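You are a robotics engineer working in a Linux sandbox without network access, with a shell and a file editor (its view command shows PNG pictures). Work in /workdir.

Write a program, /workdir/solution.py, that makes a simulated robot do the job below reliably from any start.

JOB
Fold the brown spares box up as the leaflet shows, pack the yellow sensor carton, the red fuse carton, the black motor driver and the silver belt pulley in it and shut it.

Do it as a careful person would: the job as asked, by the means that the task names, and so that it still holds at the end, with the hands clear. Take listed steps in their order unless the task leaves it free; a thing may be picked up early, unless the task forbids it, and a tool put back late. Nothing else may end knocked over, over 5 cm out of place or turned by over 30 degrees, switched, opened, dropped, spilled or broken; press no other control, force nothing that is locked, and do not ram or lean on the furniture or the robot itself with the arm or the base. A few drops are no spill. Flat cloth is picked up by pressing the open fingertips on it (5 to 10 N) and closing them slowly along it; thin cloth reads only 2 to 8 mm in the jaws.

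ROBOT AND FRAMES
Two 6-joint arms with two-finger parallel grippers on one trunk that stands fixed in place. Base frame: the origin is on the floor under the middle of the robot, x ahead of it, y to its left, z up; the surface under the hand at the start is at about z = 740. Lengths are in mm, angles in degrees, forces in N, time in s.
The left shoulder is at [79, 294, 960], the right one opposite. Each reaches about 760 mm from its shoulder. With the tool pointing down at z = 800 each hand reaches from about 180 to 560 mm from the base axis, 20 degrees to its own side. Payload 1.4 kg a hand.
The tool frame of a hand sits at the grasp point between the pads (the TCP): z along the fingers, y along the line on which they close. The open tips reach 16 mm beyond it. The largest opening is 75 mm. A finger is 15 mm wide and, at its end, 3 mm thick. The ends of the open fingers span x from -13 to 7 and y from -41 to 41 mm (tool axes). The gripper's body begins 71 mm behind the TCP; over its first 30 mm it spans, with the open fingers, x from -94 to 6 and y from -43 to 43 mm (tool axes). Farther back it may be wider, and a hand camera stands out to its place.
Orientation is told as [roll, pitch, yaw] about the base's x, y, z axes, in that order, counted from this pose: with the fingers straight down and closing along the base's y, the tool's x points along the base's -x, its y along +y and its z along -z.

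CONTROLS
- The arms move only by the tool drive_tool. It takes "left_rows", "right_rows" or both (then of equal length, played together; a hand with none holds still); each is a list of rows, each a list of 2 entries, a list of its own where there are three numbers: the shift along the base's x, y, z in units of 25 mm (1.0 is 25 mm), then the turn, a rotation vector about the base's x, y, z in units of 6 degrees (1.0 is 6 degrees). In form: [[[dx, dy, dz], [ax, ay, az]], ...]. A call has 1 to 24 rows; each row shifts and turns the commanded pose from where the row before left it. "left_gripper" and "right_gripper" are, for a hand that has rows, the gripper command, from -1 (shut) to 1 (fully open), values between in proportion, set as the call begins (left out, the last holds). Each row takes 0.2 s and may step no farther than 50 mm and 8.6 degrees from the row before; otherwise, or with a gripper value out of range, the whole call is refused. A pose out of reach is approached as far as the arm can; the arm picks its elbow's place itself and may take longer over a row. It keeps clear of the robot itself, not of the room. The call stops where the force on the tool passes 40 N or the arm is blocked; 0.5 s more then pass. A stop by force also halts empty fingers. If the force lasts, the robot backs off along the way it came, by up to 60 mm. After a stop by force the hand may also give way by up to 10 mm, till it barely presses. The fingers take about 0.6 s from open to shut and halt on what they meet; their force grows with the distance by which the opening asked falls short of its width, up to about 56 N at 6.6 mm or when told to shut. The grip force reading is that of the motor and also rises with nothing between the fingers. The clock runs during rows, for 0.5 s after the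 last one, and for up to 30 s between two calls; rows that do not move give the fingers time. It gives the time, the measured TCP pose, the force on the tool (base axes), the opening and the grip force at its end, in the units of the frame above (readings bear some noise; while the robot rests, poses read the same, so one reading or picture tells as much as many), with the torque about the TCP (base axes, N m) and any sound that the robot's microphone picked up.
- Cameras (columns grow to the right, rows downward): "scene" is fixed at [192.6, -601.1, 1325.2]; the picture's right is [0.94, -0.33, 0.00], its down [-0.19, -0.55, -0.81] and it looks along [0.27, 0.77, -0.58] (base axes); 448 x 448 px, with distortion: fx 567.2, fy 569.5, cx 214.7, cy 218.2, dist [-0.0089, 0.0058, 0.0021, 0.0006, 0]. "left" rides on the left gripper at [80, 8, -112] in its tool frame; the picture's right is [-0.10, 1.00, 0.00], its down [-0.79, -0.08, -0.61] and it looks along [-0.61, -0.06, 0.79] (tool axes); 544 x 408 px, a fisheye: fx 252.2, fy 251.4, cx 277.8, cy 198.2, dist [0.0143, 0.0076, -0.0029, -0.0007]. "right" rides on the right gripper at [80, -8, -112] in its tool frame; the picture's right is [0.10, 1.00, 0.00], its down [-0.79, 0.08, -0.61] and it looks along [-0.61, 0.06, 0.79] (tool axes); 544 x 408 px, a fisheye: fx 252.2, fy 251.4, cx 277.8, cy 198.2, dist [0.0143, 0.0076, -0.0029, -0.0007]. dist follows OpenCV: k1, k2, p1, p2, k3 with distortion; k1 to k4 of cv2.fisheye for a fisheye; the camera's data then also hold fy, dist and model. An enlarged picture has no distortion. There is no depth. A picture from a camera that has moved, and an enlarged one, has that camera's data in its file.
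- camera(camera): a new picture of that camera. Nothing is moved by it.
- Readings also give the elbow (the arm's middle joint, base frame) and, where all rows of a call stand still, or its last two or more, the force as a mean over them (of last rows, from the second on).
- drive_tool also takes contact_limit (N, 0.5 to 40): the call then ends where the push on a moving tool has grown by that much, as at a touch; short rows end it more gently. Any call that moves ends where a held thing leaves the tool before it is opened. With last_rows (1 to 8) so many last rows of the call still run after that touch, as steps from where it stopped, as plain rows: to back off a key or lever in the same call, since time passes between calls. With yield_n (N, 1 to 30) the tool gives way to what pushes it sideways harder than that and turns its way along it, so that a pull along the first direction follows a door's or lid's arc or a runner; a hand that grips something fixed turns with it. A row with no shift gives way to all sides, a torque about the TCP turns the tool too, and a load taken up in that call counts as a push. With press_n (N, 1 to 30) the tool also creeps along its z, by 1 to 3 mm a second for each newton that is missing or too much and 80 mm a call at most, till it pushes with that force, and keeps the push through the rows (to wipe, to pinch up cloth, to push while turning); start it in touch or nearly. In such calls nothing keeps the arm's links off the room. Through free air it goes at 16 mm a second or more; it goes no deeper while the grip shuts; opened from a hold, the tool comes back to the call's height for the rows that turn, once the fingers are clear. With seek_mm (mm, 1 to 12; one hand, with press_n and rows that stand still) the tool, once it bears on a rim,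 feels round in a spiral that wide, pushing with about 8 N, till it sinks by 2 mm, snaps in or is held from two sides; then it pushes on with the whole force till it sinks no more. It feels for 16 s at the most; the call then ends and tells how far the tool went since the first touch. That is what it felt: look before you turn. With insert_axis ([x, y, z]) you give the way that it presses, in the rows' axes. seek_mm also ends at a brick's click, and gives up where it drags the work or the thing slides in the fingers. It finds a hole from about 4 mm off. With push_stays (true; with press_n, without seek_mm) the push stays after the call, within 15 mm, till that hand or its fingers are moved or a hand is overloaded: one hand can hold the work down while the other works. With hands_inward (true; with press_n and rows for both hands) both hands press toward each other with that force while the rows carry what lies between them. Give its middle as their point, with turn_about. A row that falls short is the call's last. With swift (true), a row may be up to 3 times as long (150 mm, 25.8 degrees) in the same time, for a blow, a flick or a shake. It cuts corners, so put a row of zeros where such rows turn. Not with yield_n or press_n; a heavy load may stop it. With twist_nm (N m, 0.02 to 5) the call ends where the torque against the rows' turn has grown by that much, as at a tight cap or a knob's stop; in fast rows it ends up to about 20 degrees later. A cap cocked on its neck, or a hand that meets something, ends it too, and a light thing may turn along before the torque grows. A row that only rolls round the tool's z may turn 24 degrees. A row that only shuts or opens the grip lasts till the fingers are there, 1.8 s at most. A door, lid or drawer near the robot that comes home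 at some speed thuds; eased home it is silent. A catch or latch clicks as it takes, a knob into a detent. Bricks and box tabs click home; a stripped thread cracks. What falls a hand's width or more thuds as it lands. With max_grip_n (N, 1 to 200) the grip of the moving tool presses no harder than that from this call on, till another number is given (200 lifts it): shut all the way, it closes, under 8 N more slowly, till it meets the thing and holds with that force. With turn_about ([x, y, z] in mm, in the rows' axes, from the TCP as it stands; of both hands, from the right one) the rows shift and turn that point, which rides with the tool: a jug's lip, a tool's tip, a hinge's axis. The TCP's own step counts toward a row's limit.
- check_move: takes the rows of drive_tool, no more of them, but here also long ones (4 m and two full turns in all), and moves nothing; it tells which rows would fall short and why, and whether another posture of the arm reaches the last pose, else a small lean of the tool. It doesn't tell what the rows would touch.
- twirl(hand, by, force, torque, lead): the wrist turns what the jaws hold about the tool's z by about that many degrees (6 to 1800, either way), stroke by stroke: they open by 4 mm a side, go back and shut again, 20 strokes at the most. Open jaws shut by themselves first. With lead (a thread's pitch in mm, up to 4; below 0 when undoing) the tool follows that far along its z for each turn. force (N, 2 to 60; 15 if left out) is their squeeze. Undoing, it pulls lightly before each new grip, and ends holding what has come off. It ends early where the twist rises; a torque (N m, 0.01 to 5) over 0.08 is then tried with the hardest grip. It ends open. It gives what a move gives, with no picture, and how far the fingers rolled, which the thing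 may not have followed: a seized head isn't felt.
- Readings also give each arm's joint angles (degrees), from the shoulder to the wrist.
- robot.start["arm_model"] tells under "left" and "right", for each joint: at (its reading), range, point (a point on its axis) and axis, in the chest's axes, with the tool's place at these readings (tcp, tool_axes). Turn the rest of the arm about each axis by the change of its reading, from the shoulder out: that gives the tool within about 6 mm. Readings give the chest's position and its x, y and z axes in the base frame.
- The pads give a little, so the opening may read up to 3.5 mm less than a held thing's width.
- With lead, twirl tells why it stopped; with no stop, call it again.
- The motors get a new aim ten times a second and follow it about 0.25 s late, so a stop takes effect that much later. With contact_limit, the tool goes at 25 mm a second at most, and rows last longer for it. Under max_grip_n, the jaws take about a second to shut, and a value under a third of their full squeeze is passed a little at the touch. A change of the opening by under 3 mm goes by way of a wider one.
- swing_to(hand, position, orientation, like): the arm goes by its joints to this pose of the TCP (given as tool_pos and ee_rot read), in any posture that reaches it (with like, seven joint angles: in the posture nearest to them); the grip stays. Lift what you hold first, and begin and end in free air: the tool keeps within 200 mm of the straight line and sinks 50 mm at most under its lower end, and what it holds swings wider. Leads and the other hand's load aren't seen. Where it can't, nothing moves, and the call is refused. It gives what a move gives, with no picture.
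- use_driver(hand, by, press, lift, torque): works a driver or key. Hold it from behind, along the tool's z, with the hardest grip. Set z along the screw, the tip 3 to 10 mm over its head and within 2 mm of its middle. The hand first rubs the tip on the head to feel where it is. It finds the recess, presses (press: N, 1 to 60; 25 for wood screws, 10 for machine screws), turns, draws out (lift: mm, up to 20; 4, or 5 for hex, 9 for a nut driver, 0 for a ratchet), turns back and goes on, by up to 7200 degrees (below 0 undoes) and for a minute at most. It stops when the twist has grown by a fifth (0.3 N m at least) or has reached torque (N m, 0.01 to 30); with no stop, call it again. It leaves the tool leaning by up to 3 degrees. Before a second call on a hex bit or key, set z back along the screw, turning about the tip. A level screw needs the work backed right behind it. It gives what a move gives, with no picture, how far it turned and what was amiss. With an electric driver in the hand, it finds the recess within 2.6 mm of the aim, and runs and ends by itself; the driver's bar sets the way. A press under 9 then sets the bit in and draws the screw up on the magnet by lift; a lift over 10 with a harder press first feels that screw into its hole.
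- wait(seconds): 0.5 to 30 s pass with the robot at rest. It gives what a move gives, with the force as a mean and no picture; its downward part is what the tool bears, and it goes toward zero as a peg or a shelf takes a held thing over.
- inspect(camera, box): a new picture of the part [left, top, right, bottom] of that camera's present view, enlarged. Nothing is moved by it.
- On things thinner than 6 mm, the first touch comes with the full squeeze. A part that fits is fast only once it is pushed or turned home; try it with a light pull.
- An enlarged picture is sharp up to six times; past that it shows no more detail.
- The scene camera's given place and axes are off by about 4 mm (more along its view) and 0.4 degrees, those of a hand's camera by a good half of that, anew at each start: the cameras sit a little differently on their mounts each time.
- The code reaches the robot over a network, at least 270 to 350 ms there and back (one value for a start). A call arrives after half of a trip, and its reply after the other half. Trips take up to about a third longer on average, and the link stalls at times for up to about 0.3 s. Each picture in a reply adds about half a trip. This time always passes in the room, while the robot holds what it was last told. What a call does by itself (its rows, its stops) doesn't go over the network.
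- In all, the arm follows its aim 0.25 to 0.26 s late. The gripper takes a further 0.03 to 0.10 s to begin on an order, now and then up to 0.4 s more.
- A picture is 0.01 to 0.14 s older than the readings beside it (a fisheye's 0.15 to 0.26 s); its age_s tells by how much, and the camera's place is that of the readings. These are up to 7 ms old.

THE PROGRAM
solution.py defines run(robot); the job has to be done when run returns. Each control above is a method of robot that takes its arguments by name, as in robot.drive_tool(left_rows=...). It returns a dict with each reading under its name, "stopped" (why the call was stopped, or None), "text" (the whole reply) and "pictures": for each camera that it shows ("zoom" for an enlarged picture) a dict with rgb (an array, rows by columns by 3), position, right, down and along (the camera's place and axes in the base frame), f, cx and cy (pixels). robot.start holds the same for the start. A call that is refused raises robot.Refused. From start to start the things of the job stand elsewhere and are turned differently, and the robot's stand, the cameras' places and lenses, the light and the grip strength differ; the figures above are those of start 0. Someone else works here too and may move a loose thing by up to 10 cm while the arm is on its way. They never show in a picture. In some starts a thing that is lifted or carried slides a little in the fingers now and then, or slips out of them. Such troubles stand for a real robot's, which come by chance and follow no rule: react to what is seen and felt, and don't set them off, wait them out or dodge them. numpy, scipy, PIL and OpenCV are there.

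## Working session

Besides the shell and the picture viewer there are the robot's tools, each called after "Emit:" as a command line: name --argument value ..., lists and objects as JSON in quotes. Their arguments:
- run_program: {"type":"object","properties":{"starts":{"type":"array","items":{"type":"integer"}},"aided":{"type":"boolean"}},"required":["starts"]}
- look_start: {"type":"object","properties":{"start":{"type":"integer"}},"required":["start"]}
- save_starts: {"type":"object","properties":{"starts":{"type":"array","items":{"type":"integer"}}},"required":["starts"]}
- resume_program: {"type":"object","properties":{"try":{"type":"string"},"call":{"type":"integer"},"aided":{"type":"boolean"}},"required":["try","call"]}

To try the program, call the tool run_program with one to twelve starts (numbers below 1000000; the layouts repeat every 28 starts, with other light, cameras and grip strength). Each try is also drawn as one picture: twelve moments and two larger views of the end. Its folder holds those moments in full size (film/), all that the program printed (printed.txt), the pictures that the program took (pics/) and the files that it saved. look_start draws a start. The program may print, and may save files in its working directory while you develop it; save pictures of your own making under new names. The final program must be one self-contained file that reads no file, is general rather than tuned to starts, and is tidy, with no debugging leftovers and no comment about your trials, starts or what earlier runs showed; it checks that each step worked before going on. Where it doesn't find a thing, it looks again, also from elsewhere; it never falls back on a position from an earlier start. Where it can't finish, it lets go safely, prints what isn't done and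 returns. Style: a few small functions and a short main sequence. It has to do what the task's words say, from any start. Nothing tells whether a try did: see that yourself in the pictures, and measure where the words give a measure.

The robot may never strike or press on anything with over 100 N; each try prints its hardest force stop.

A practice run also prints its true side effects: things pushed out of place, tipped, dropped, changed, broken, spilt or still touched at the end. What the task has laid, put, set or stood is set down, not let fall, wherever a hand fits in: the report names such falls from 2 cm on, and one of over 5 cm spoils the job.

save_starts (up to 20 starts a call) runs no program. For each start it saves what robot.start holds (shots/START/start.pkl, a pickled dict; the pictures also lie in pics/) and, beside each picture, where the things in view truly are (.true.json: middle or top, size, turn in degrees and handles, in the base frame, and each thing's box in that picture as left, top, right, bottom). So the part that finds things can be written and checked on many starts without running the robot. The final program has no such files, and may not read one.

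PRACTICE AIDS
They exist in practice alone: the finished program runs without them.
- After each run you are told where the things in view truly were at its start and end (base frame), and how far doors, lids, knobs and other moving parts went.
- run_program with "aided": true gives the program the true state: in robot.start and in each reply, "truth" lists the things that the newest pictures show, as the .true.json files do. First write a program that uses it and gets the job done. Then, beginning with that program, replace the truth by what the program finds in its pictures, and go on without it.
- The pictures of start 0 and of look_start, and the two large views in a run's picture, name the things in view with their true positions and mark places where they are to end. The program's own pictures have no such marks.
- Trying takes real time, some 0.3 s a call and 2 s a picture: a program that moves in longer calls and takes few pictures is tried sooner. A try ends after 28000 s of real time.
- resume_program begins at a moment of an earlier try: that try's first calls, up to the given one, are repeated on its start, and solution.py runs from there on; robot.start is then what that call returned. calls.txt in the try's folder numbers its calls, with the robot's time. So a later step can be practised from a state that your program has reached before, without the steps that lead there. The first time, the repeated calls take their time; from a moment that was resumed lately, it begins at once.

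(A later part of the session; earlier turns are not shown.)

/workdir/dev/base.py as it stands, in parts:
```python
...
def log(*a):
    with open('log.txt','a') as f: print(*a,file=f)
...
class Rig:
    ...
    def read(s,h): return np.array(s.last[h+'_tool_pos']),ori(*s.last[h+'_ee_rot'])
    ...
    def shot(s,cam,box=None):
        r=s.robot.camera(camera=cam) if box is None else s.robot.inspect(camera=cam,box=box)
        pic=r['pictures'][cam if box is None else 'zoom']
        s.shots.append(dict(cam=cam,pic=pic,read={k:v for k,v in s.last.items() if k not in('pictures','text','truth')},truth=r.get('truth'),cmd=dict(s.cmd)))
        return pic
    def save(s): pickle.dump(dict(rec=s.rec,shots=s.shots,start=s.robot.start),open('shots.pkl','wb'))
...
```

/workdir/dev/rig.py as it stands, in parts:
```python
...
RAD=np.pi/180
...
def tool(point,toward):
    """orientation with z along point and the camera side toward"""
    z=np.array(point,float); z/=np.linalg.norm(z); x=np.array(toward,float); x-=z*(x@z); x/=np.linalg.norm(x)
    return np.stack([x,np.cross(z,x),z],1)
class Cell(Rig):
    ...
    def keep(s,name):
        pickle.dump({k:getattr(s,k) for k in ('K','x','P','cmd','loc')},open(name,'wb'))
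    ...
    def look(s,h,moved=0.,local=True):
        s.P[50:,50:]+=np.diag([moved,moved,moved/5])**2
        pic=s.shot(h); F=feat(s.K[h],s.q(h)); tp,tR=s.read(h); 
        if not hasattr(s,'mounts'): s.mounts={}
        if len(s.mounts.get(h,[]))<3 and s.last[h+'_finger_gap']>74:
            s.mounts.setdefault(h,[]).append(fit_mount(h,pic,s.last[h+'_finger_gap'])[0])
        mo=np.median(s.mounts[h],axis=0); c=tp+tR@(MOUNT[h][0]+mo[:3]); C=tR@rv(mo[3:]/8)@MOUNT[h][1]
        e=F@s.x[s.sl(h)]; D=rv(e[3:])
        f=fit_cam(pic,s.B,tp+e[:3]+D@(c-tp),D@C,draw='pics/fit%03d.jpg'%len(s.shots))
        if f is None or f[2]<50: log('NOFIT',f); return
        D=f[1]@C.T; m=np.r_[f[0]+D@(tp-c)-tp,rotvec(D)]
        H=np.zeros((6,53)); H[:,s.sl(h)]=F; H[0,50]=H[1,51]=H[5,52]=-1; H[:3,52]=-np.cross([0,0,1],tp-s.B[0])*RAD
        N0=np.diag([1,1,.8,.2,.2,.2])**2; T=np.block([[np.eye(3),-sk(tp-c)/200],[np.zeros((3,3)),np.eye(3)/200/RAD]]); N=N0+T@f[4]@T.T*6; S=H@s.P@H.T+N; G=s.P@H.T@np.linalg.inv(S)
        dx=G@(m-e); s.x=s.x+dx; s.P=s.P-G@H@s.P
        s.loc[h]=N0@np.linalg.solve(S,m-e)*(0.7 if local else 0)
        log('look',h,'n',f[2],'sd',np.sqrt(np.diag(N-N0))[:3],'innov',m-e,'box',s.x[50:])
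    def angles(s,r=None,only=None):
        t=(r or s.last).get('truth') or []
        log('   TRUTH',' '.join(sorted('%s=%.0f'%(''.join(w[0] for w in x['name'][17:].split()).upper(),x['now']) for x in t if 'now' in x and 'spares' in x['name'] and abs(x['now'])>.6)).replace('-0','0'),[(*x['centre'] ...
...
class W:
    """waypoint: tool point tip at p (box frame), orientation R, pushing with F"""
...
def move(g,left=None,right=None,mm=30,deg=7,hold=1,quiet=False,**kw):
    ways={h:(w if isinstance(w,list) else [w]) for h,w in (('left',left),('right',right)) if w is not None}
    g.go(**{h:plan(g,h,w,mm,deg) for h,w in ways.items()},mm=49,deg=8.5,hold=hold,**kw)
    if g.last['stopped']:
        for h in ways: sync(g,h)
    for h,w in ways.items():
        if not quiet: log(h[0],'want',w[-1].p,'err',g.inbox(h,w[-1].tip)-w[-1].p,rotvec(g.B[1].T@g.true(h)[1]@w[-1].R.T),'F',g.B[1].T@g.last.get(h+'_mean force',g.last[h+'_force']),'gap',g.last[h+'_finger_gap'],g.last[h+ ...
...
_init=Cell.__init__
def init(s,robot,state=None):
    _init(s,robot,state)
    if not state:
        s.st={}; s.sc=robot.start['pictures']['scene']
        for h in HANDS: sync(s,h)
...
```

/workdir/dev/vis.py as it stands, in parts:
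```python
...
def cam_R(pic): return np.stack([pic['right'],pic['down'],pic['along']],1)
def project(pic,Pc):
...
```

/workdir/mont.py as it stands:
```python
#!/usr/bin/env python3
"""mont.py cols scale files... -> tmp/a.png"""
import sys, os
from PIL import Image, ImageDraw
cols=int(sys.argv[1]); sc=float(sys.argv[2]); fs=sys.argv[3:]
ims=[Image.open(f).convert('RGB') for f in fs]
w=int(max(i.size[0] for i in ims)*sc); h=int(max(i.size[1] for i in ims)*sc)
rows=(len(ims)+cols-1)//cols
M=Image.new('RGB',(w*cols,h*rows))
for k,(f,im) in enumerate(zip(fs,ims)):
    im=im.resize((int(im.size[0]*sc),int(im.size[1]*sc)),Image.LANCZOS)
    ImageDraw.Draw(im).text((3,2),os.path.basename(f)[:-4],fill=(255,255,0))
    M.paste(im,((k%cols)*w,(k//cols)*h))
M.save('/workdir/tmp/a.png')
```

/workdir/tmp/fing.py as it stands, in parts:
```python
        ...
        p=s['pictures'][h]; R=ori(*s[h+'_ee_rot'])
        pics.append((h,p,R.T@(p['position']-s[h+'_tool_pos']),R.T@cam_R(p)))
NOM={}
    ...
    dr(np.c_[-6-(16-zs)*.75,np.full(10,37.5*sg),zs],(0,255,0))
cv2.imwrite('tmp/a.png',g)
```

View /workdir/runs/012_start8/film.png

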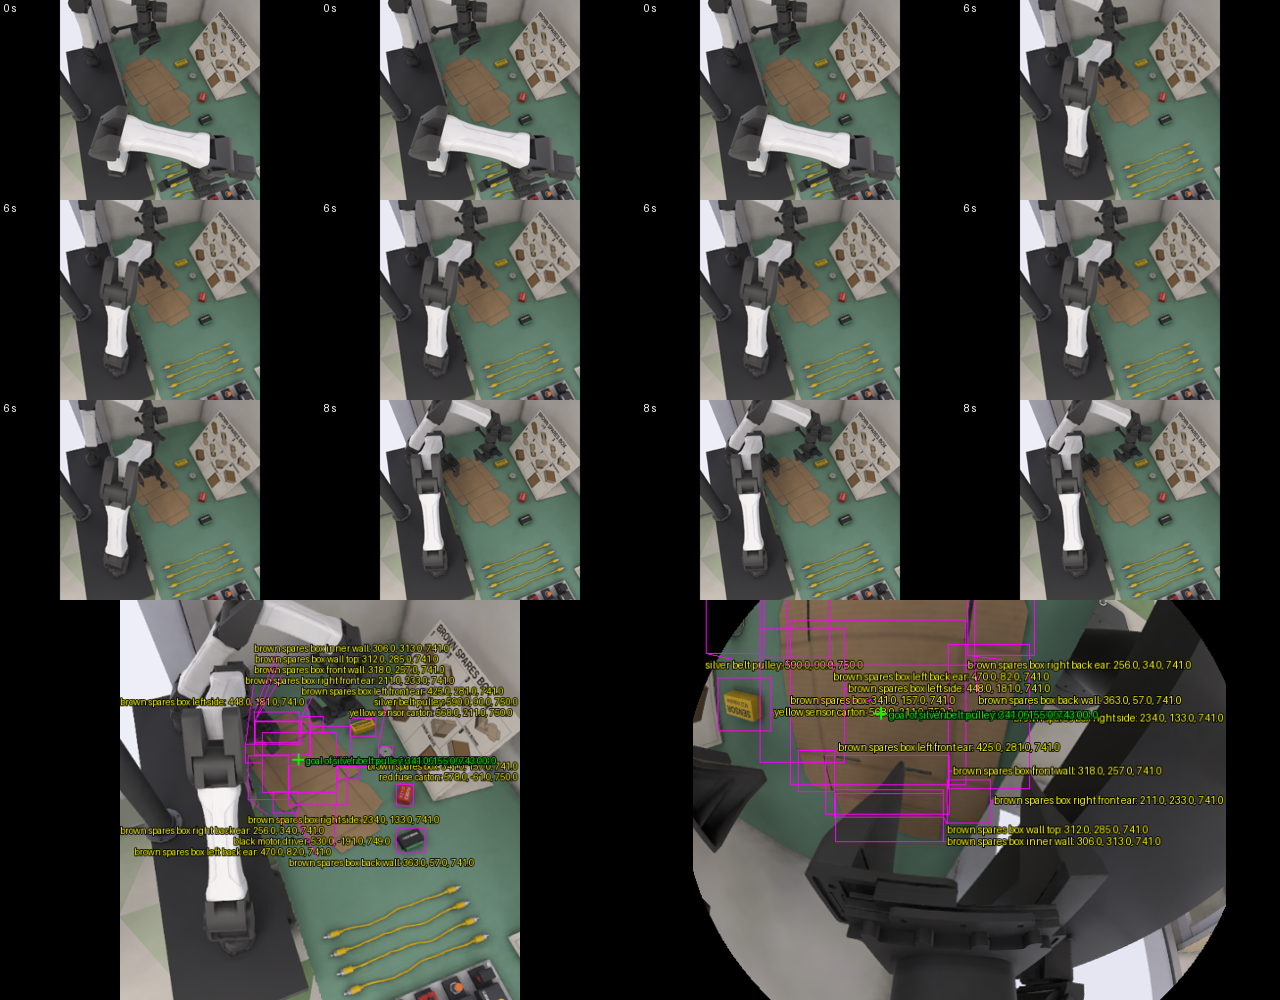

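```bash
cd /workdir; cat > tmp/top.py <<'EOF'
import sys,json; sys.path.insert(0,'dev')
from rig import *
ims=[]
for n in range(14):
    try: st=pickle.load(open(f'shots/{n}/start.pkl','rb'))
    except Exception as e: print(n,e); continue
    X,Y=np.meshgrid(np.arange(850,-50,-3.),np.arange(600,-600,-3.),indexing='ij')
    P=np.stack([X,Y,740+0*X],-1); im=np.zeros(X.shape+(3,),'u1')
    for c in ('scene',):
        pic=st['pictures'][c]; x=project(pic,(P-pic['position'])@cam_R(pic)).astype('f4')
        im=cv2.remap(pic['rgb'],x[...,0],x[...,1],cv2.INTER_LINEAR)
    im=im[...,::-1].copy()
    for x in range(0,900,200): cv2.line(im,(0,(850-x)//3),(400,(850-x)//3),(255,255,0),1)
    for y in (-300,0,300): cv2.line(im,((600-y)//3,0),((600-y)//3,300),(255,255,0),1)
    cv2.putText(im,str(n),(5,20),0,.7,(0,255,255),2); ims.append(im)
while len(ims)%4: ims.append(ims[0]*0)
cv2.imwrite('tmp/a.png',np.vstack([np.hstack(ims[i:i+4]) for i in range(0,len(ims),4)]))
EOF
python3 tmp/top.py
```

```text
(no output)
```

View /workdir/tmp/a.png

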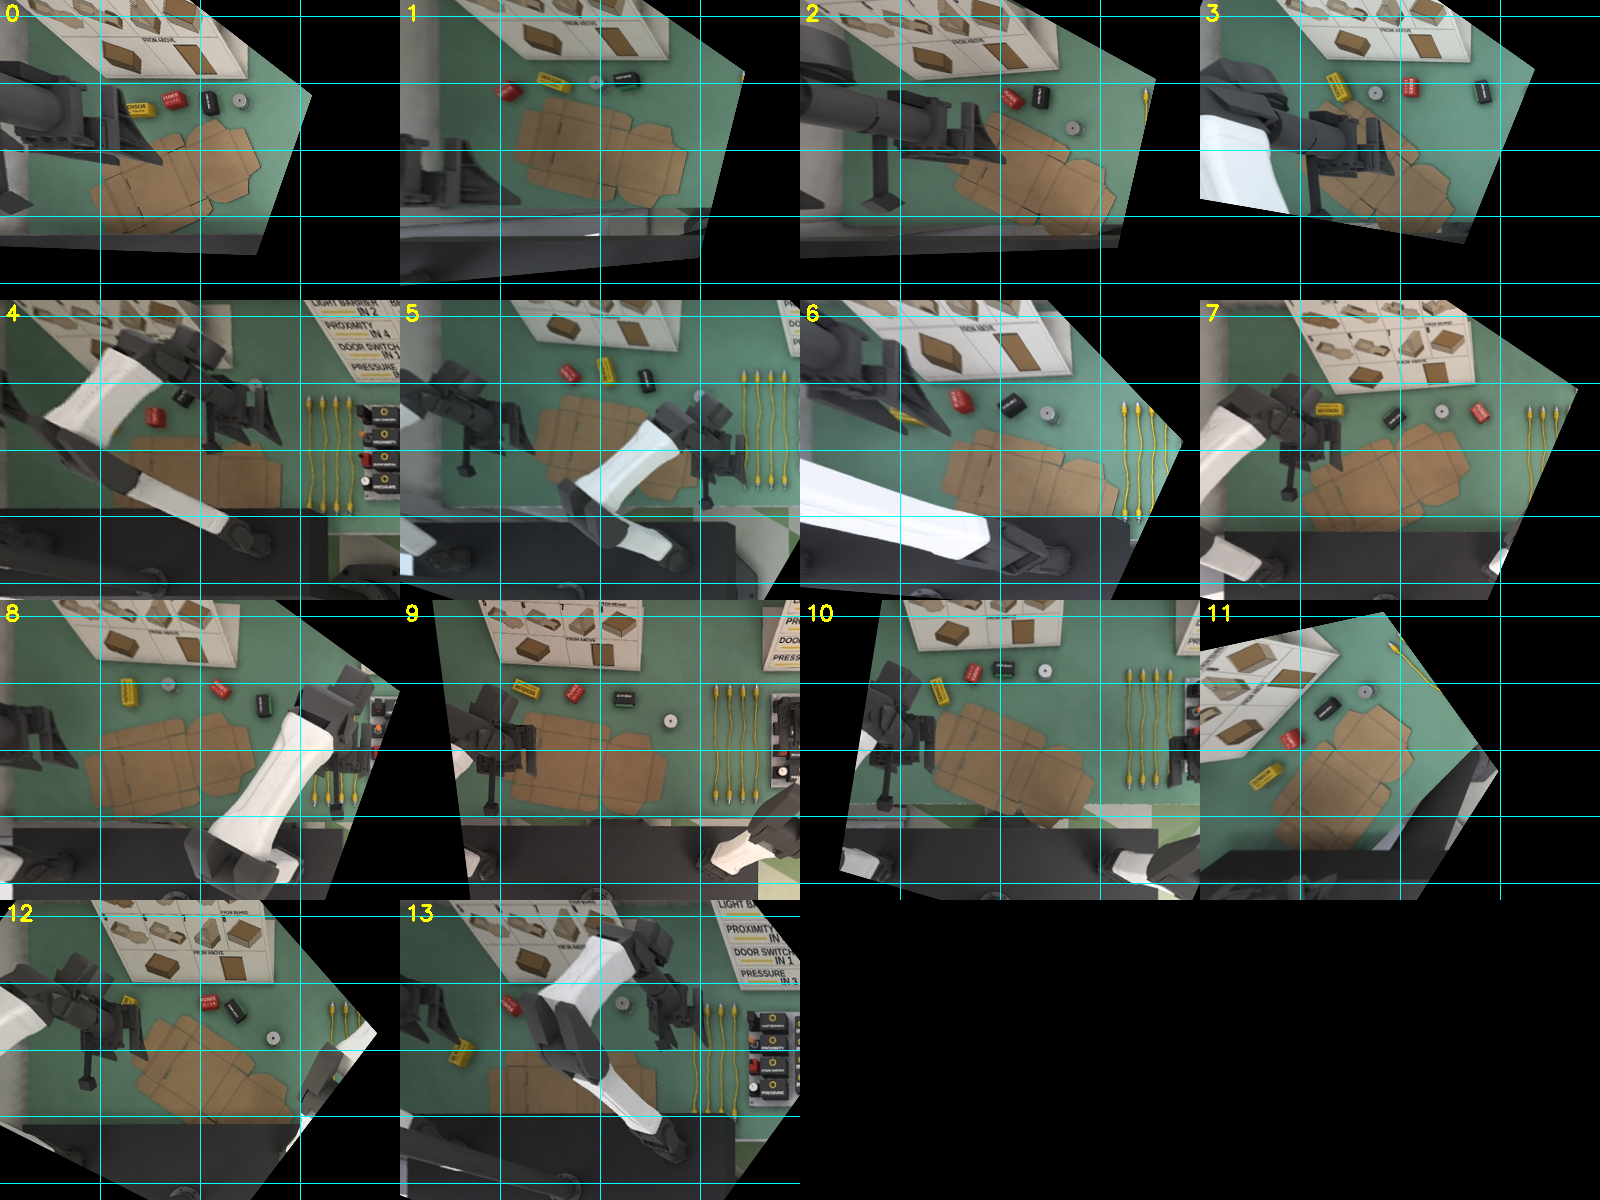

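```bash
cd /workdir; cat > solution.py <<'EOF'
import sys; sys.path.insert(0,'/workdir/dev')
from rig import *
G=lambda gap: gap/37.5-1
def scoop(s,phi,gap,cam):
    R=tool([-s*np.sin(phi*RAD),0,-np.cos(phi*RAD)],[0,cam,0])
    return R,(0,np.sign(R[0,1])*s*gap/2,15.5)
def run(robot):
    g=Cell(robot)
    RH=tool([0,.5,-1],[0,1,0])
    g.move(left=W([60,100,150],tool([0,-.2,-1],[0,1,0])),right=W([-20,-160,150],RH),hold=2); g.look('left'); g.look('right')
    S=scoop(1,10,40,1)
    g.move(left=W([125,30,100],*S),right=W([-30,-60,70],RH),hold=2); g.look('left'); g.look('right')
    g.move(left=W([138,10,40],*S),right=[W([-30,-20,12],RH),W([-30,-20,4],RH,mm=4),W([-30,-20,4],RH,F=[0,0,-20])],hold=2); g.look('left')
    g.move(left=[W([138,10,8],*S,mm=12),W([138,10,0],*S,mm=4,F=[0,0,-3])],hold=2,grip={'left':G(40)})
    g.keep('s0.pkl')
    g.move(left=W([134.5,10,0],*S,F=[-10,0,-2],n=5),hold=2); g.angles(); g.shot('left'); g.shot('right')
    g.keep('s1.pkl')
    for a in (8,16,25,35):
        c,n=np.cos(a*RAD),np.sin(a*RAD)
        g.move(left=W([84+50.5*c,10,50.5*n],*S,F=[-10,0,0],n=4),hold=1); g.angles()
    g.shot('right'); g.keep('s2.pkl')
    g.move(left=W([140,10,50.5*n],*S,n=4),hold=1); g.angles()
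    g.shot('right'); g.keep('s3.pkl')
    g.save()
EOF
```

```text
(no output)
```

Emit:
run_program --starts '[8]' --aided true

```text
start 8: the program crashed; ended at 6 s after 3 calls; force stops 0; side effects: none; picture: runs/013_start8/film.png
truly, at the start (base frame, mm): brown spares box middle [341.0, 157.0, 741.0], turned -167.0 degrees; yellow sensor carton middle [568.0, 211.0, 750.0], turned 4.0 degrees; brown spares box inside top [341.0, 155.0, 743.0], turned -167.0 degrees; red fuse carton middle [578.0, -61.0, 750.0], turned -129.0 degrees; black motor driver middle [530.0, -191.0, 749.0], turned 4.0 degrees; silver belt pulley middle [590.0, 90.0, 750.0], turned -145.0 degrees; yellow plug middle [253.0, -421.0, 746.0], turned -90.0 degrees; yellow plug middle [253.0, -461.0, 746.0], turned -90.0 degrees; yellow plug middle [253.0, -381.0, 746.0], turned -90.0 degrees; yellow plug middle [253.0, -341.0, 746.0], turned -90.0 degrees; brown spares box right side middle [234.0, 133.0, 741.0], turned to -0.0 degrees (shut 90.0, open 0.0); yellow lead middle [410.0, -422.0, 743.0]; yellow lead middle [410.0, -462.0, 743.0]; yellow lead middle [410.0, -382.0, 743.0]; brown spares box front wall middle [318.0, 257.0, 741.0], turned to -0.0 degrees (shut 90.0, open 0.0); brown spares box right front ear middle [211.0, 233.0, 741.0], turned to -0.0 degrees (shut 90.0, open 0.0)
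truly, at the end (base frame, mm): brown spares box middle [341.0, 157.0, 741.0], turned -167.0 degrees; yellow sensor carton middle [568.0, 211.0, 750.0], turned 4.0 degrees; brown spares box inside top [341.0, 155.0, 743.0], turned -167.0 degrees; red fuse carton middle [578.0, -61.0, 750.0], turned -129.0 degrees; black motor driver middle [530.0, -191.0, 749.0], turned 4.0 degrees; silver belt pulley middle [590.0, 90.0, 750.0], turned -145.0 degrees; brown spares box lid middle [384.0, -37.0, 741.0], turned to 0.0 degrees (shut 90.0, open 0.0); brown spares box front wall middle [318.0, 257.0, 741.0], turned to -0.0 degrees (shut 90.0, open 0.0); brown spares box left front ear middle [425.0, 281.0, 741.0], turned to -0.0 degrees (shut 90.0, open 0.0); brown spares box wall top middle [312.0, 285.0, 741.0], turned to -0.0 degrees (shut 90.0, open 0.0); brown spares box back wall middle [363.0, 57.0, 741.0], turned to -0.0 degrees (shut 90.0, open 0.0); brown spares box inner wall middle [306.0, 313.0, 741.0], turned to -0.0 degrees (shut 90.0, open 0.0); brown spares box right lid wing middle [288.0, -62.0, 741.0], turned to 0.0 degrees (shut 90.0, open 0.0); brown spares box right back ear middle [256.0, 34.0, 741.0], turned to 0.0 degrees (shut 90.0, open 0.0); brown spares box left side middle [448.0, 181.0, 741.0], turned to -0.0 degrees (shut 90.0, open 0.0); brown spares box left lid wing middle [481.0, -19.0, 741.0], turned to 0.0 degrees (shut 90.0, open 0.0)
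truly, parts that move: brown spares box right side turns from 90 (shut) to 0 (open) degrees: -0 at the start, -0 to -0 on the way, -0 at the end; brown spares box front wall turns from 90 (shut) to 0 (open) degrees: -0 at the start, -0 to -0 on the way, -0 at the end; brown spares box right front ear turns from 90 (shut) to 0 (open) degrees: -0 at the start, -0 to -0 on the way, -0 at the end; brown spares box lid turns from 90 (shut) to 0 (open) degrees: 0 at the start, 0 to 0 on the way, 0 at the end; brown spares box left front ear turns from 90 (shut) to 0 (open) degrees: -0 at the start, -0 to -0 on the way, -0 at the end; brown spares box wall top turns from 90 (shut) to 0 (open) degrees: -0 at the start, -0 to -0 on the way, -0 at the end; brown spares box back wall turns from 90 (shut) to 0 (open) degrees: -0 at the start, -0 to -0 on the way, -0 at the end; brown spares box inner wall turns from 90 (shut) to 0 (open) degrees: -0 at the start, -0 to -0 on the way, -0 at the end
Traceback (most recent call last):
  File "solution.py", line 12, in run
    g.move(left=W([125,30,100],*S),right=W([-30,-60,70],RH),hold=2); g.look('left'); g.look('right')
    ~~~~~~^^^^^^^^^^^^^^^^^^^^^^^^^^^^^^^^^^^^^^^^^^^^^^^^^^^^^^^^^
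  File "/workdir/dev/rig.py", line 111, in move
    g.go(**{h:plan(g,h,w,mm,deg) for h,w in ways.items()},mm=49,deg=8.5,hold=hold,**kw)
              ~~~~^^^^^^^^^^^^^^
  File "/workdir/dev/rig.py", line 102, in plan
    if err>1 or (np.minimum(qc-K.rng[:,0],K.rng[:,1]-qc)<0.3).any(): log('REACH',h,w.p,qc,err); g.save(); raise RuntimeError('reach')
                                                                                                          ^^^^^^^^^^^^^^^^^^^^^^^^^^^
RuntimeError: reach
```

```bash
cd /workdir; ./lg | cut -c1-200
```

```text
/workdir/runs/013_start8
l want [60. 100. 150.] err [-2.2 1.1 -3.5] [0.4 0.6 -0.4] F [-0.6 -0.7 1.3] gap 74.8 0.1
r want [-20. -160. 150.] err [0. 0.2 -0.9] [-0.4 0.1 0.3] F [-4.3 -1. -0.2] gap 74.6 0.1
look left n 271 sd [1. 0.5 0.7] innov [-3.8 -1. -0.3 -0. 0.3 4.7] box [341. 157. -347.1]
look right n 212 sd [3.3 1. 0.7] innov [4.5 3.8 2.1 0.9 -0.9 -1.3] box [341.1 157. -347.]
REACH right [-30. -60. 70.] [40.6 34.7 103.1 30.6 67. 119.1] 0.0006546091729759707
000_left 000_right 000_scene 002_left 003_right 
```

```bash
cd /workdir; sed -i 's/RH=tool(\[0,.5,-1\],\[0,1,0\])/RH=tool([0,.4,-1],[0,-1,0])/' solution.py
```

```text
(no output)
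```

Emit:
run_program --starts '[8]' --aided true

```text
start 8: the program crashed; ended at 17 s after 10 calls; force stops 0; side effects: spares box is still touched; spares box left side is still touched; picture: runs/014_start8/film.png
truly, at the start (base frame, mm): brown spares box middle [341.0, 157.0, 741.0], turned -167.0 degrees; yellow sensor carton middle [568.0, 211.0, 750.0], turned 4.0 degrees; brown spares box inside top [341.0, 155.0, 743.0], turned -167.0 degrees; red fuse carton middle [578.0, -61.0, 750.0], turned -129.0 degrees; black motor driver middle [530.0, -191.0, 749.0], turned 4.0 degrees; silver belt pulley middle [590.0, 90.0, 750.0], turned -145.0 degrees; yellow plug middle [253.0, -421.0, 746.0], turned -90.0 degrees; yellow plug middle [253.0, -461.0, 746.0], turned -90.0 degrees; yellow plug middle [253.0, -381.0, 746.0], turned -90.0 degrees; yellow plug middle [253.0, -341.0, 746.0], turned -90.0 degrees; brown spares box right side middle [234.0, 133.0, 741.0], turned to -0.0 degrees (shut 90.0, open 0.0); yellow lead middle [410.0, -422.0, 743.0]; yellow lead middle [410.0, -462.0, 743.0]; yellow lead middle [410.0, -382.0, 743.0]; brown spares box front wall middle [318.0, 257.0, 741.0], turned to -0.0 degrees (shut 90.0, open 0.0); brown spares box right front ear middle [211.0, 233.0, 741.0], turned to -0.0 degrees (shut 90.0, open 0.0)
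truly, at the end (base frame, mm): brown spares box middle [341.0, 157.0, 741.0], turned -167.0 degrees; yellow sensor carton middle [568.0, 211.0, 750.0], turned 4.0 degrees; brown spares box inside top [341.0, 155.0, 743.0], turned -167.0 degrees; red fuse carton middle [578.0, -61.0, 750.0], turned -129.0 degrees; black motor driver middle [530.0, -191.0, 749.0], turned 4.0 degrees; silver belt pulley middle [590.0, 90.0, 750.0], turned -145.0 degrees; brown spares box left side middle [448.0, 181.0, 741.0], turned to 0.0 degrees (shut 90.0, open 0.0); brown spares box back wall middle [363.0, 57.0, 741.0], turned to 0.1 degrees (shut 90.0, open 0.0); brown spares box right side middle [234.0, 133.0, 741.0], turned to 0.1 degrees (shut 90.0, open 0.0); brown spares box left front ear middle [425.0, 281.0, 742.0], turned to 0.0 degrees (shut 90.0, open 0.0); brown spares box right back ear middle [256.0, 34.0, 741.0], turned to 0.1 degrees (shut 90.0, open 0.0); brown spares box left back ear middle [470.0, 82.0, 742.0], turned to 0.1 degrees (shut 90.0, open 0.0); brown spares box front wall middle [318.0, 257.0, 742.0], turned to -0.0 degrees (shut 90.0, open 0.0); brown spares box right front ear middle [211.0, 233.0, 742.0], turned to -0.0 degrees (shut 90.0, open 0.0); brown spares box wall top middle [312.0, 285.0, 742.0], turned to -0.0 degrees (shut 90.0, open 0.0); brown spares box lid middle [384.0, -37.0, 742.0], turned to -0.0 degrees (shut 90.0, open 0.0)
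truly, parts that move: brown spares box right side turns from 90 (shut) to 0 (open) degrees: -0 at the start, -0 to 0.1 on the way, 0.1 at the end; brown spares box front wall turns from 90 (shut) to 0 (open) degrees: -0 at the start, -0 to -0 on the way, -0 at the end; brown spares box right front ear turns from 90 (shut) to 0 (open) degrees: -0 at the start, -0 to -0 on the way, -0 at the end; brown spares box lid turns from 90 (shut) to 0 (open) degrees: 0 at the start, 0 to 0 on the way, -0 at the end; brown spares box left front ear turns from 90 (shut) to 0 (open) degrees: -0 at the start, -0 to -0 on the way, 0 at the end; brown spares box wall top turns from 90 (shut) to 0 (open) degrees: -0 at the start, -0 to -0 on the way, -0 at the end; brown spares box back wall turns from 90 (shut) to 0 (open) degrees: -0 at the start, -0 to 0.1 on the way, 0.1 at the end; brown spares box inner wall turns from 90 (shut) to 0 (open) degrees: -0 at the start, -0 to -0 on the way, -0 at the end
Traceback (most recent call last):
  File "solution.py", line 16, in run
    g.move(left=W([134.5,10,0],*S,F=[-10,0,-2],n=5),hold=2); g.angles(); g.shot('left'); g.shot('right')
    ~~~~~~^^^^^^^^^^^^^^^^^^^^^^^^^^^^^^^^^^^^^^^^^^^^^^^^^
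  File "/workdir/dev/rig.py", line 111, in move
    g.go(**{h:plan(g,h,w,mm,deg) for h,w in ways.items()},mm=49,deg=8.5,hold=hold,**kw)
    ~~~~^^^^^^^^^^^^^^^^^^^^^^^^^^^^^^^^^^^^^^^^^^^^^^^^^^^^^^^^^^^^^^^^^^^^^^^^^^^^^^^
  File "/workdir/dev/base.py", line 37, in go
    if short or 'short' in s.last['text']: log([l for l in s.last['text'].split('\n') if 'short' in l],list(k for k in s.last if '_' not in k)); s.save(); raise RuntimeError('short')
                                                                                                                                                           ^^^^^^^^^^^^^^^^^^^^^^^^^^^
RuntimeError: short
```

```bash
cd /workdir; ./lg | cut -c1-200
```

```text
/workdir/runs/014_start8
l want [60. 100. 150.] err [-1.4 1.1 -2.6] [0.5 0.3 -0.1] F [-0.5 -0.6 1.5] gap 74.8 0.1
r want [-20. -160. 150.] err [-1.4 -0.2 -1.] [-0.1 0.2 0.] F [-4.6 -2.2 -1.1] gap 74.6 0.1
look left n 274 sd [1. 0.5 0.7] innov [-3.6 -0.9 -0.5 -0.1 0.2 4.7] box [341. 157. -347.1]
look right n 235 sd [1.3 0.6 0.5] innov [-0.3 6.1 1.4 1.4 -1.5 -1.4] box [341.1 157. -347.]
l want [125. 30. 100.] err [-1.4 -0.1 -2.1] [0. 0.2 0.3] F [-5. 3.1 -0.4] gap 74.8 0.0
r want [-30. -60. 70.] err [-1.2 0.3 -1.8] [-0. 0.4 0.3] F [-4.3 -3.5 0.2] gap 74.6 0.1
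look left n 206 sd [0.5 0.5 0.8] innov [0.5 2.5 -1.5 -0.1 0.2 0.2] box [341.1 157.1 -347.]
look right n 194 sd [0.8 0.3 0.4] innov [-1.5 -2.2 -2.3 -0.3 -0.1 -0.] box [341.1 157.1 -347.1]
l want [138. 10. 40.] err [1.9 -0.7 0.6] [-0.1 -0.5 0.4] F [-5.3 3.6 0.3] gap 74.8 0.1
r want [-30. -20. 4.] err [-1.4 -0.9 2.4] [-0.6 -0.2 0.2] F [-3.1 -2.3 23.7] gap 74.5 0.1
look left n 79 sd [0.7 1.5 1.4] innov [-0.3 -13. 12.6 7.3 -1.9 -0.4] box [341. 157. -346.9]
l want [138. 10. 0.] err [-2.2 2.1 2.9] [0.2 0.2 0.] F [-0.2 -0.1 8.4] gap 39.9 0.0
['left hand out of reach, approached as far as the arm can: row 4 (row 4: the arm would meet the other arm; short by 6.0 mm and 1.0 degrees)'] ['stopped', 'text', 't', 'left hand out of reach, approac
000_left 000_right 000_scene 002_left 003_right 006_left 007_right 010_left 
```

```bash
cd /workdir; python3 - <<'EOF'
s=open('dev/rig.py').read()
s=s.replace("        dx=G@(m-e);","        if (m-e)@np.linalg.solve(S,m-e)>40: log('GATED',h,f[2],m-e); return\n        dx=G@(m-e);")
open('dev/rig.py','w').write(s)
s=open('solution.py').read()
s=s.replace('[-30,','[-85,')
open('solution.py','w').write(s)
EOF
./mont.py 2 1 runs/014*/pics/fit003.jpg runs/014*/pics/fit005.jpg
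```

```text
(no output)
```

Emit:
run_program --starts '[8]' --aided true

```text
start 8: the program ran to its end; ended at 28 s after 19 calls; force stops 0; side effects: spares box is still touched; spares box right side is still touched; picture: runs/015_start8/film.png
truly, at the start (base frame, mm): brown spares box middle [341.0, 157.0, 741.0], turned -167.0 degrees; yellow sensor carton middle [568.0, 211.0, 750.0], turned 4.0 degrees; brown spares box inside top [341.0, 155.0, 743.0], turned -167.0 degrees; red fuse carton middle [578.0, -61.0, 750.0], turned -129.0 degrees; black motor driver middle [530.0, -191.0, 749.0], turned 4.0 degrees; silver belt pulley middle [590.0, 90.0, 750.0], turned -145.0 degrees; yellow plug middle [253.0, -421.0, 746.0], turned -90.0 degrees; yellow plug middle [253.0, -461.0, 746.0], turned -90.0 degrees; yellow plug middle [253.0, -381.0, 746.0], turned -90.0 degrees; yellow plug middle [253.0, -341.0, 746.0], turned -90.0 degrees; brown spares box right side middle [234.0, 133.0, 741.0], turned to -0.0 degrees (shut 90.0, open 0.0); yellow lead middle [410.0, -422.0, 743.0]; yellow lead middle [410.0, -462.0, 743.0]; yellow lead middle [410.0, -382.0, 743.0]; brown spares box front wall middle [318.0, 257.0, 741.0], turned to -0.0 degrees (shut 90.0, open 0.0); brown spares box right front ear middle [211.0, 233.0, 741.0], turned to -0.0 degrees (shut 90.0, open 0.0)
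truly, at the end (base frame, mm): brown spares box middle [339.0, 158.0, 741.0], turned -167.0 degrees; yellow sensor carton middle [568.0, 211.0, 750.0], turned 4.0 degrees; brown spares box inside top [340.0, 156.0, 743.0], turned -167.0 degrees; red fuse carton middle [578.0, -61.0, 750.0], turned -129.0 degrees; black motor driver middle [530.0, -191.0, 749.0], turned 4.0 degrees; silver belt pulley middle [590.0, 90.0, 750.0], turned -145.0 degrees; brown spares box right side middle [233.0, 133.0, 741.0], turned to -0.0 degrees (shut 90.0, open 0.0); brown spares box left side middle [446.0, 182.0, 746.0], turned to 9.6 degrees (shut 90.0, open 0.0); brown spares box right back ear middle [255.0, 34.0, 742.0], turned to 0.2 degrees (shut 90.0, open 0.0); brown spares box left front ear middle [423.0, 282.0, 746.0], turned to -0.0 degrees (shut 90.0, open 0.0); brown spares box back wall middle [362.0, 58.0, 741.0], turned to 0.1 degrees (shut 90.0, open 0.0); brown spares box left back ear middle [469.0, 83.0, 746.0], turned to 0.0 degrees (shut 90.0, open 0.0); brown spares box right front ear middle [210.0, 233.0, 742.0], turned to 0.1 degrees (shut 90.0, open 0.0); brown spares box front wall middle [316.0, 257.0, 742.0], turned to -0.0 degrees (shut 90.0, open 0.0); brown spares box right lid wing middle [288.0, -62.0, 742.0], turned to 0.0 degrees (shut 90.0, open 0.0); brown spares box wall top middle [310.0, 285.0, 742.0], turned to -0.0 degrees (shut 90.0, open 0.0)
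truly, parts that move: brown spares box right side turns from 90 (shut) to 0 (open) degrees: -0 at the start, -0 to -0 on the way, -0 at the end; brown spares box front wall turns from 90 (shut) to 0 (open) degrees: -0 at the start, -0 to -0 on the way, -0 at the end; brown spares box right front ear turns from 90 (shut) to 0 (open) degrees: -0 at the start, -0 to 0.1 on the way, 0.1 at the end; brown spares box lid turns from 90 (shut) to 0 (open) degrees: 0 at the start, 0 to 0 on the way, 0 at the end; brown spares box left front ear turns from 90 (shut) to 0 (open) degrees: -0 at the start, -0 to -0 on the way, -0 at the end; brown spares box wall top turns from 90 (shut) to 0 (open) degrees: -0 at the start, -0 to -0 on the way, -0 at the end; brown spares box back wall turns from 90 (shut) to 0 (open) degrees: -0 at the start, -0 to 0.1 on the way, 0.1 at the end; brown spares box inner wall turns from 90 (shut) to 0 (open) degrees: -0 at the start, -0 to -0 on the way, -0 at the end
```

```bash
cd /workdir; ./lg | cut -c1-200
```

```text
/workdir/runs/015_start8
l want [60. 100. 150.] err [-1.4 0.3 -3.] [0.1 0.4 -0.3] F [-0.4 -0.5 1.4] gap 74.8 0.1
r want [-20. -160. 150.] err [-0.4 0.3 -0.7] [-0.1 0.1 -0.1] F [-4.7 -2.1 -1.1] gap 74.6 0.1
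look left n 271 sd [0.9 0.5 0.7] innov [-3.9 -1. -0.4 -0. 0.2 4.6] box [341. 157. -347.1]
look right n 236 sd [1.3 0.6 0.5] innov [-1. 5.7 0.7 1.3 -1.4 -1.5] box [341.1 157. -347.]
l want [125. 30. 100.] err [-0.9 -0.5 -1.3] [0. 0.2 0.1] F [-5.1 3.2 -0.4] gap 74.8 0.0
r want [-85. -60. 70.] err [-2.7 -1.1 -3.4] [-0.1 0.4 0.2] F [0.1 -0.1 1.8] gap 74.6 0.1
look left n 203 sd [0.5 0.5 0.8] innov [0.9 2.5 -1.7 -0.1 0.2 0.3] box [341.1 157.1 -347.]
look right n 193 sd [0.6 0.3 0.8] innov [0.1 -1.3 -0.7 -0.3 -0.2 0.1] box [341.1 157.1 -347.1]
l want [138. 10. 40.] err [0.8 0.4 -0.5] [0.1 -0.3 0.4] F [-4.7 3.5 0.2] gap 74.8 0.1
r want [-85. -20. 4.] err [-1.6 -1.9 3.2] [-0.7 -0.3 0.2] F [-2.5 -1.9 24.6] gap 74.9 0.1
GATED left 82 [-0.9 -13.1 13.4 7.6 -2. -0.3]
l want [138. 10. 0.] err [-2.8 2.7 -1.2] [0.4 0.4 0.3] F [0.9 0.5 5.3] gap 39.8 0.0
l want [134.5 10. 0.] err [4.2 1.4 -0.1] [0.2 -1.2 0.2] F [13.1 -0.7 1.] gap 41.0 5.0
 TRUTH [(341.0, 157.0, 741.0, -167.0, 0)]
l want [134. 10. 7.] err [4.3 1.3 -6.] [0.3 -1.2 0.3] F [13.9 -0.4 -3.3] gap 40.8 5.9
 TRUTH LS=1 [(340.0, 157.0, 741.0, -167.0, 0)]
l want [132.5 10. 13.9] err [5.1 1.5 -7.2] [0.1 -1.3 0.2] F [13.6 -0.9 -3.3] gap 40.8 5.4
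 TRUTH LS=7 [(340.0, 157.0, 741.0, -167.0, 0)]
l want [129.8 10. 21.3] err [6.3 2.1 -8.1] [0.2 -1.2 0.2] F [14.2 -0.5 -3.] gap 40.8 5.6
 TRUTH LS=15 [(340.0, 157.0, 741.0, -167.0, 0)]
l want [125.4 10. 29.] err [-70.1 14.3 5.8] [4.6 13.7 1.9] F [1. -0.2 -0.5] gap 40.2 0.0
 TRUTH LS=10 [(339.0, 158.0, 741.0, -167.0, 0)]
l want [140. 10. 29.] err [-5.3 0.9 2.3] [0.3 1.2 -0.2] F [-6.2 2.9 1.8] gap 40.2 0.0
 TRUTH LS=10 [(339.0, 158.0, 741.0, -167.0, 0)]
000_left 000_right 000_scene 002_left 003_right 006_left 007_right 010_left 014_left 015_right 021_right 023_right 
```

```bash
cd /workdir; cat > solution.py <<'EOF'
import sys; sys.path.insert(0,'/workdir/dev')
from rig import *
G=lambda gap: gap/37.5-1
def scoop(s,phi,gap,cam):
    R=tool([-s*np.sin(phi*RAD),0,-np.cos(phi*RAD)],[0,cam,0])
    return R,(0,np.sign(R[0,1])*s*gap/2,15.5)
def run(robot):
    g=Cell(robot,'/workdir/runs/015_start8/s3.pkl')
    S=scoop(1,10,40,1)
    g.move(left=[W([145,10,25],*S),W([145,10,2],*S,mm=8)])
    def at(a,r=50.5,dz=-8): return np.array([83+r*np.cos(a*RAD)+1.5*np.sin(a*RAD),10,1.5+r*np.sin(a*RAD)+dz])
    def sweep(a0,a1,r,dz,f=3):
        ws=[W(at(a,r,dz),*S,F=f*np.array([-max(np.sin(a*RAD),.9*(a<90)),0,np.cos(a*RAD)]),n=2) for a in np.linspace(a0,a1,int(abs(a1-a0)/8)+2)]
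        g.move(left=ws,hold=2); g.angles()
    sweep(10,45,50.5,-8); g.shot('right')
    g.move(left=W(at(45)+[22,0,0],*S,n=4)); g.angles()
    g.move(left=W(at(30,dz=-15)+[10,0,0],*S,n=3))
    sweep(30,70,50.5,-15); g.shot('right')
    g.move(left=W(at(70,dz=-15)+[25,0,0],*S,n=4)); g.angles()
    sweep(60,100,38,0); g.shot('right')
    g.move(left=W(at(100,38,0)+[35,0,0],*S,n=4)); g.angles()
    g.keep('s4.pkl')
    sweep(90,130,40,0); g.shot('right')
    g.move(left=W(at(80,40,0)+[10,0,0],*S,n=4)); g.angles(); g.shot('right')
    robot.wait(seconds=10); g.angles(robot.wait(seconds=10))
    g.keep('s5.pkl')
    g.save()
EOF
sed -i "s/^def init(s,robot,state=None):/def init(s,robot,state=None):\n    s.calls=0/" dev/rig.py
```

```text
(no output)
```

Emit:
resume_program --try "015_start8" --call 19 --aided true

```text
start 8: the program ran to its end; ended at 78 s after 17 calls; force stops 0; side effects: spares box is still touched; spares box right side is still touched; picture: runs/016_start8/film.png
truly, at the start (base frame, mm): brown spares box middle [341.0, 157.0, 741.0], turned -167.0 degrees; yellow sensor carton middle [568.0, 211.0, 750.0], turned 4.0 degrees; brown spares box inside top [341.0, 155.0, 743.0], turned -167.0 degrees; red fuse carton middle [578.0, -61.0, 750.0], turned -129.0 degrees; black motor driver middle [530.0, -191.0, 749.0], turned 4.0 degrees; silver belt pulley middle [590.0, 90.0, 750.0], turned -145.0 degrees; yellow plug middle [253.0, -421.0, 746.0], turned -90.0 degrees; yellow plug middle [253.0, -461.0, 746.0], turned -90.0 degrees; yellow plug middle [253.0, -381.0, 746.0], turned -90.0 degrees; yellow plug middle [253.0, -341.0, 746.0], turned -90.0 degrees; brown spares box right side middle [234.0, 133.0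, 741.0], turned to -0.0 degrees (shut 90.0, open 0.0); yellow lead middle [410.0, -422.0, 743.0]; yellow lead middle [410.0, -462.0, 743.0]; yellow lead middle [410.0, -382.0, 743.0]; brown spares box front wall middle [318.0, 257.0, 741.0], turned to -0.0 degrees (shut 90.0, open 0.0); brown spares box right front ear middle [211.0, 233.0, 741.0], turned to -0.0 degrees (shut 90.0, open 0.0)
truly, at the end (base frame, mm): brown spares box middle [339.0, 157.0, 741.0], turned -167.0 degrees; yellow sensor carton middle [568.0, 211.0, 750.0], turned 4.0 degrees; brown spares box inside top [339.0, 156.0, 743.0], turned -167.0 degrees; red fuse carton middle [578.0, -61.0, 750.0], turned -129.0 degrees; black motor driver middle [530.0, -191.0, 749.0], turned 4.0 degrees; silver belt pulley middle [590.0, 90.0, 750.0], turned -145.0 degrees; brown spares box right side middle [232.0, 133.0, 741.0], turned to -0.1 degrees (shut 90.0, open 0.0); brown spares box left side middle [444.0, 181.0, 752.0], turned to 24.4 degrees (shut 90.0, open 0.0); brown spares box right back ear middle [255.0, 34.0, 742.0], turned to 0.3 degrees (shut 90.0, open 0.0); brown spares box left front ear middle [421.0, 281.0, 752.0], turned to -0.0 degrees (shut 90.0, open 0.0); brown spares box back wall middle [362.0, 58.0, 741.0], turned to 0.1 degrees (shut 90.0, open 0.0); brown spares box left back ear middle [466.0, 82.0, 752.0], turned to 0.0 degrees (shut 90.0, open 0.0); brown spares box right front ear middle [209.0, 233.0, 742.0], turned to 0.1 degrees (shut 90.0, open 0.0); brown spares box front wall middle [316.0, 257.0, 742.0], turned to -0.0 degrees (shut 90.0, open 0.0); brown spares box wall top middle [310.0, 285.0, 742.0], turned to -0.0 degrees (shut 90.0, open 0.0); brown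 spares box right lid wing middle [287.0, -62.0, 742.0], turned to 0.0 degrees (shut 90.0, open 0.0)
truly, parts that move: brown spares box right side turns from 90 (shut) to 0 (open) degrees: -0 at the start, -0.1 to -0 on the way, -0.1 at the end; brown spares box front wall turns from 90 (shut) to 0 (open) degrees: -0 at the start, -0 to -0 on the way, -0 at the end; brown spares box right front ear turns from 90 (shut) to 0 (open) degrees: -0 at the start, -0 to 0.1 on the way, 0.1 at the end; brown spares box lid turns from 90 (shut) to 0 (open) degrees: 0 at the start, 0 to 0 on the way, 0 at the end; brown spares box left front ear turns from 90 (shut) to 0 (open) degrees: -0 at the start, -0 to -0 on the way, -0 at the end; brown spares box wall top turns from 90 (shut) to 0 (open) degrees: -0 at the start, -0 to -0 on the way, -0 at the end; brown spares box back wall turns from 90 (shut) to 0 (open) degrees: -0 at the start, -0 to 0.1 on the way, 0.1 at the end; brown spares box inner wall turns from 90 (shut) to 0 (open) degrees: -0 at the start, -0 to -0 on the way, -0 at the end
```

```bash
cd /workdir; ./lg | cut -c1-200
```

```text
/workdir/runs/016_start8
l want [145. 10. 2.] err [-2.7 -1.1 -0.4] [0. 0.3 -0.3] F [0. -1.2 1.6] gap 40.3 0.0
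l want [119.8 10. 29.2] err [0.9 0.9 -3.9] [-0. -0.1 0.1] F [8.7 -3.1 -3.5] gap 40.2 1.9
 TRUTH LS=41 [(339.0, 157.0, 742.0, -167.0, 0)]
l want [141.8 10. 29.2] err [-1.5 -0.9 1.5] [-0. 0. -0.2] F [-5.8 2.7 0.9] gap 39.8 0.1
 TRUTH LS=17 [(339.0, 157.0, 741.0, -167.0, 0)]
l want [137.5 10. 11.7] err [-1.5 0.2 0.1] [-0. 0.1 -0.4] F [-0.2 0.3 2.1] gap 39.8 0.0
l want [101.7 10. 34.] err [11.8 0.4 0.9] [-0.6 -2.3 0.2] F [8.4 -0.8 -0.8] gap 40.4 3.0
 TRUTH LS=52 [(339.0, 157.0, 741.0, -167.0, 0)]
l want [126.7 10. 34.] err [0.1 0.2 1.2] [0.4 -0.4 -0.5] F [-5.7 2.3 0.9] gap 40.2 0.0
 TRUTH LS=24 [(339.0, 157.0, 741.0, -167.0, 0)]
l want [77.9 10. 38.9] err [-24.6 7.4 -5.9] [1.6 5.2 0.7] F [4.7 -2.5 -1.4] gap 40.2 0.0
 TRUTH LS=24 [(339.0, 157.0, 741.0, -167.0, 0)]
l want [112.9 10. 38.9] err [0.3 -2.3 1.8] [-0.4 -0. -0.1] F [-5.1 1.7 0.2] gap 40.2 0.1
 TRUTH LS=24 [(339.0, 157.0, 741.0, -167.0, 0)]
l want [58.4 10. 32.1] err [-21.1 6.5 -8.1] [1.3 4.5 0.9] F [4.3 -2. -1.4] gap 40.2 0.1
 TRUTH LS=24 [(339.0, 157.0, 741.0, -167.0, 0)]
l want [101.4 10. 40.9] err [0.2 -2.2 0.5] [-0.1 -0. -0.2] F [-3.9 1.4 -0.1] gap 40.2 0.0
 TRUTH LS=24 [(339.0, 157.0, 741.0, -167.0, 0)]
 TRUTH LS=24 [(339.0, 157.0, 741.0, -167.0, 0)]
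024_right 028_right 034_right 038_right 042_right 044_right 
```

```bash
cd /workdir; cat > solution.py <<'EOF'
import sys; sys.path.insert(0,'/workdir/dev')
from rig import *
G=lambda gap: gap/37.5-1
def scoop(s,phi,gap,cam):
    R=tool([-s*np.sin(phi*RAD),0,-np.cos(phi*RAD)],[0,cam,0])
    return R,(0,np.sign(R[0,1])*s*gap/2,15.5)
def run(robot):
    g=Cell(robot,'/workdir/runs/016_start8/s5.pkl')
    S=scoop(1,10,40,1)
    g.move(left=[W([145,10,45],*S),W([140,10,4],*S,mm=12)])
    def at(a):
        c,s=np.cos(a*RAD),np.sin(a*RAD); r,d=(50.5,14) if a<80 else (37,0)
        return np.array([83+r*c+1.5*s-d*.17,10,1.5+r*s-1.5*c-d])
    def F(a):
        b=max(a,70)*RAD; return (2+a/30)*np.array([-np.sin(b),0,np.cos(b)])
    def sweep(a0,a1):
        g.move(left=[W(at(a),*S,F=F(a),n=2) for a in np.linspace(a0,a1,int(abs(a1-a0)/8)+2)],hold=2); g.angles()
    def free(a): g.move(left=W(at(a)+[15,0,0],*S,n=4)); g.angles()
    sweep(24,60); sweep(60,80); sweep(80,100); g.shot('right'); sweep(100,80); sweep(80,65); free(50)
    sweep(60,100); sweep(100,115); sweep(115,130); g.shot('right'); sweep(130,100); free(65)
    g.keep('s6.pkl')
    sweep(75,130); sweep(130,145); sweep(145,160); g.shot('right'); sweep(160,120); free(80)
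    g.keep('s7.pkl')
    g.save()
EOF
```

```text
(no output)
```

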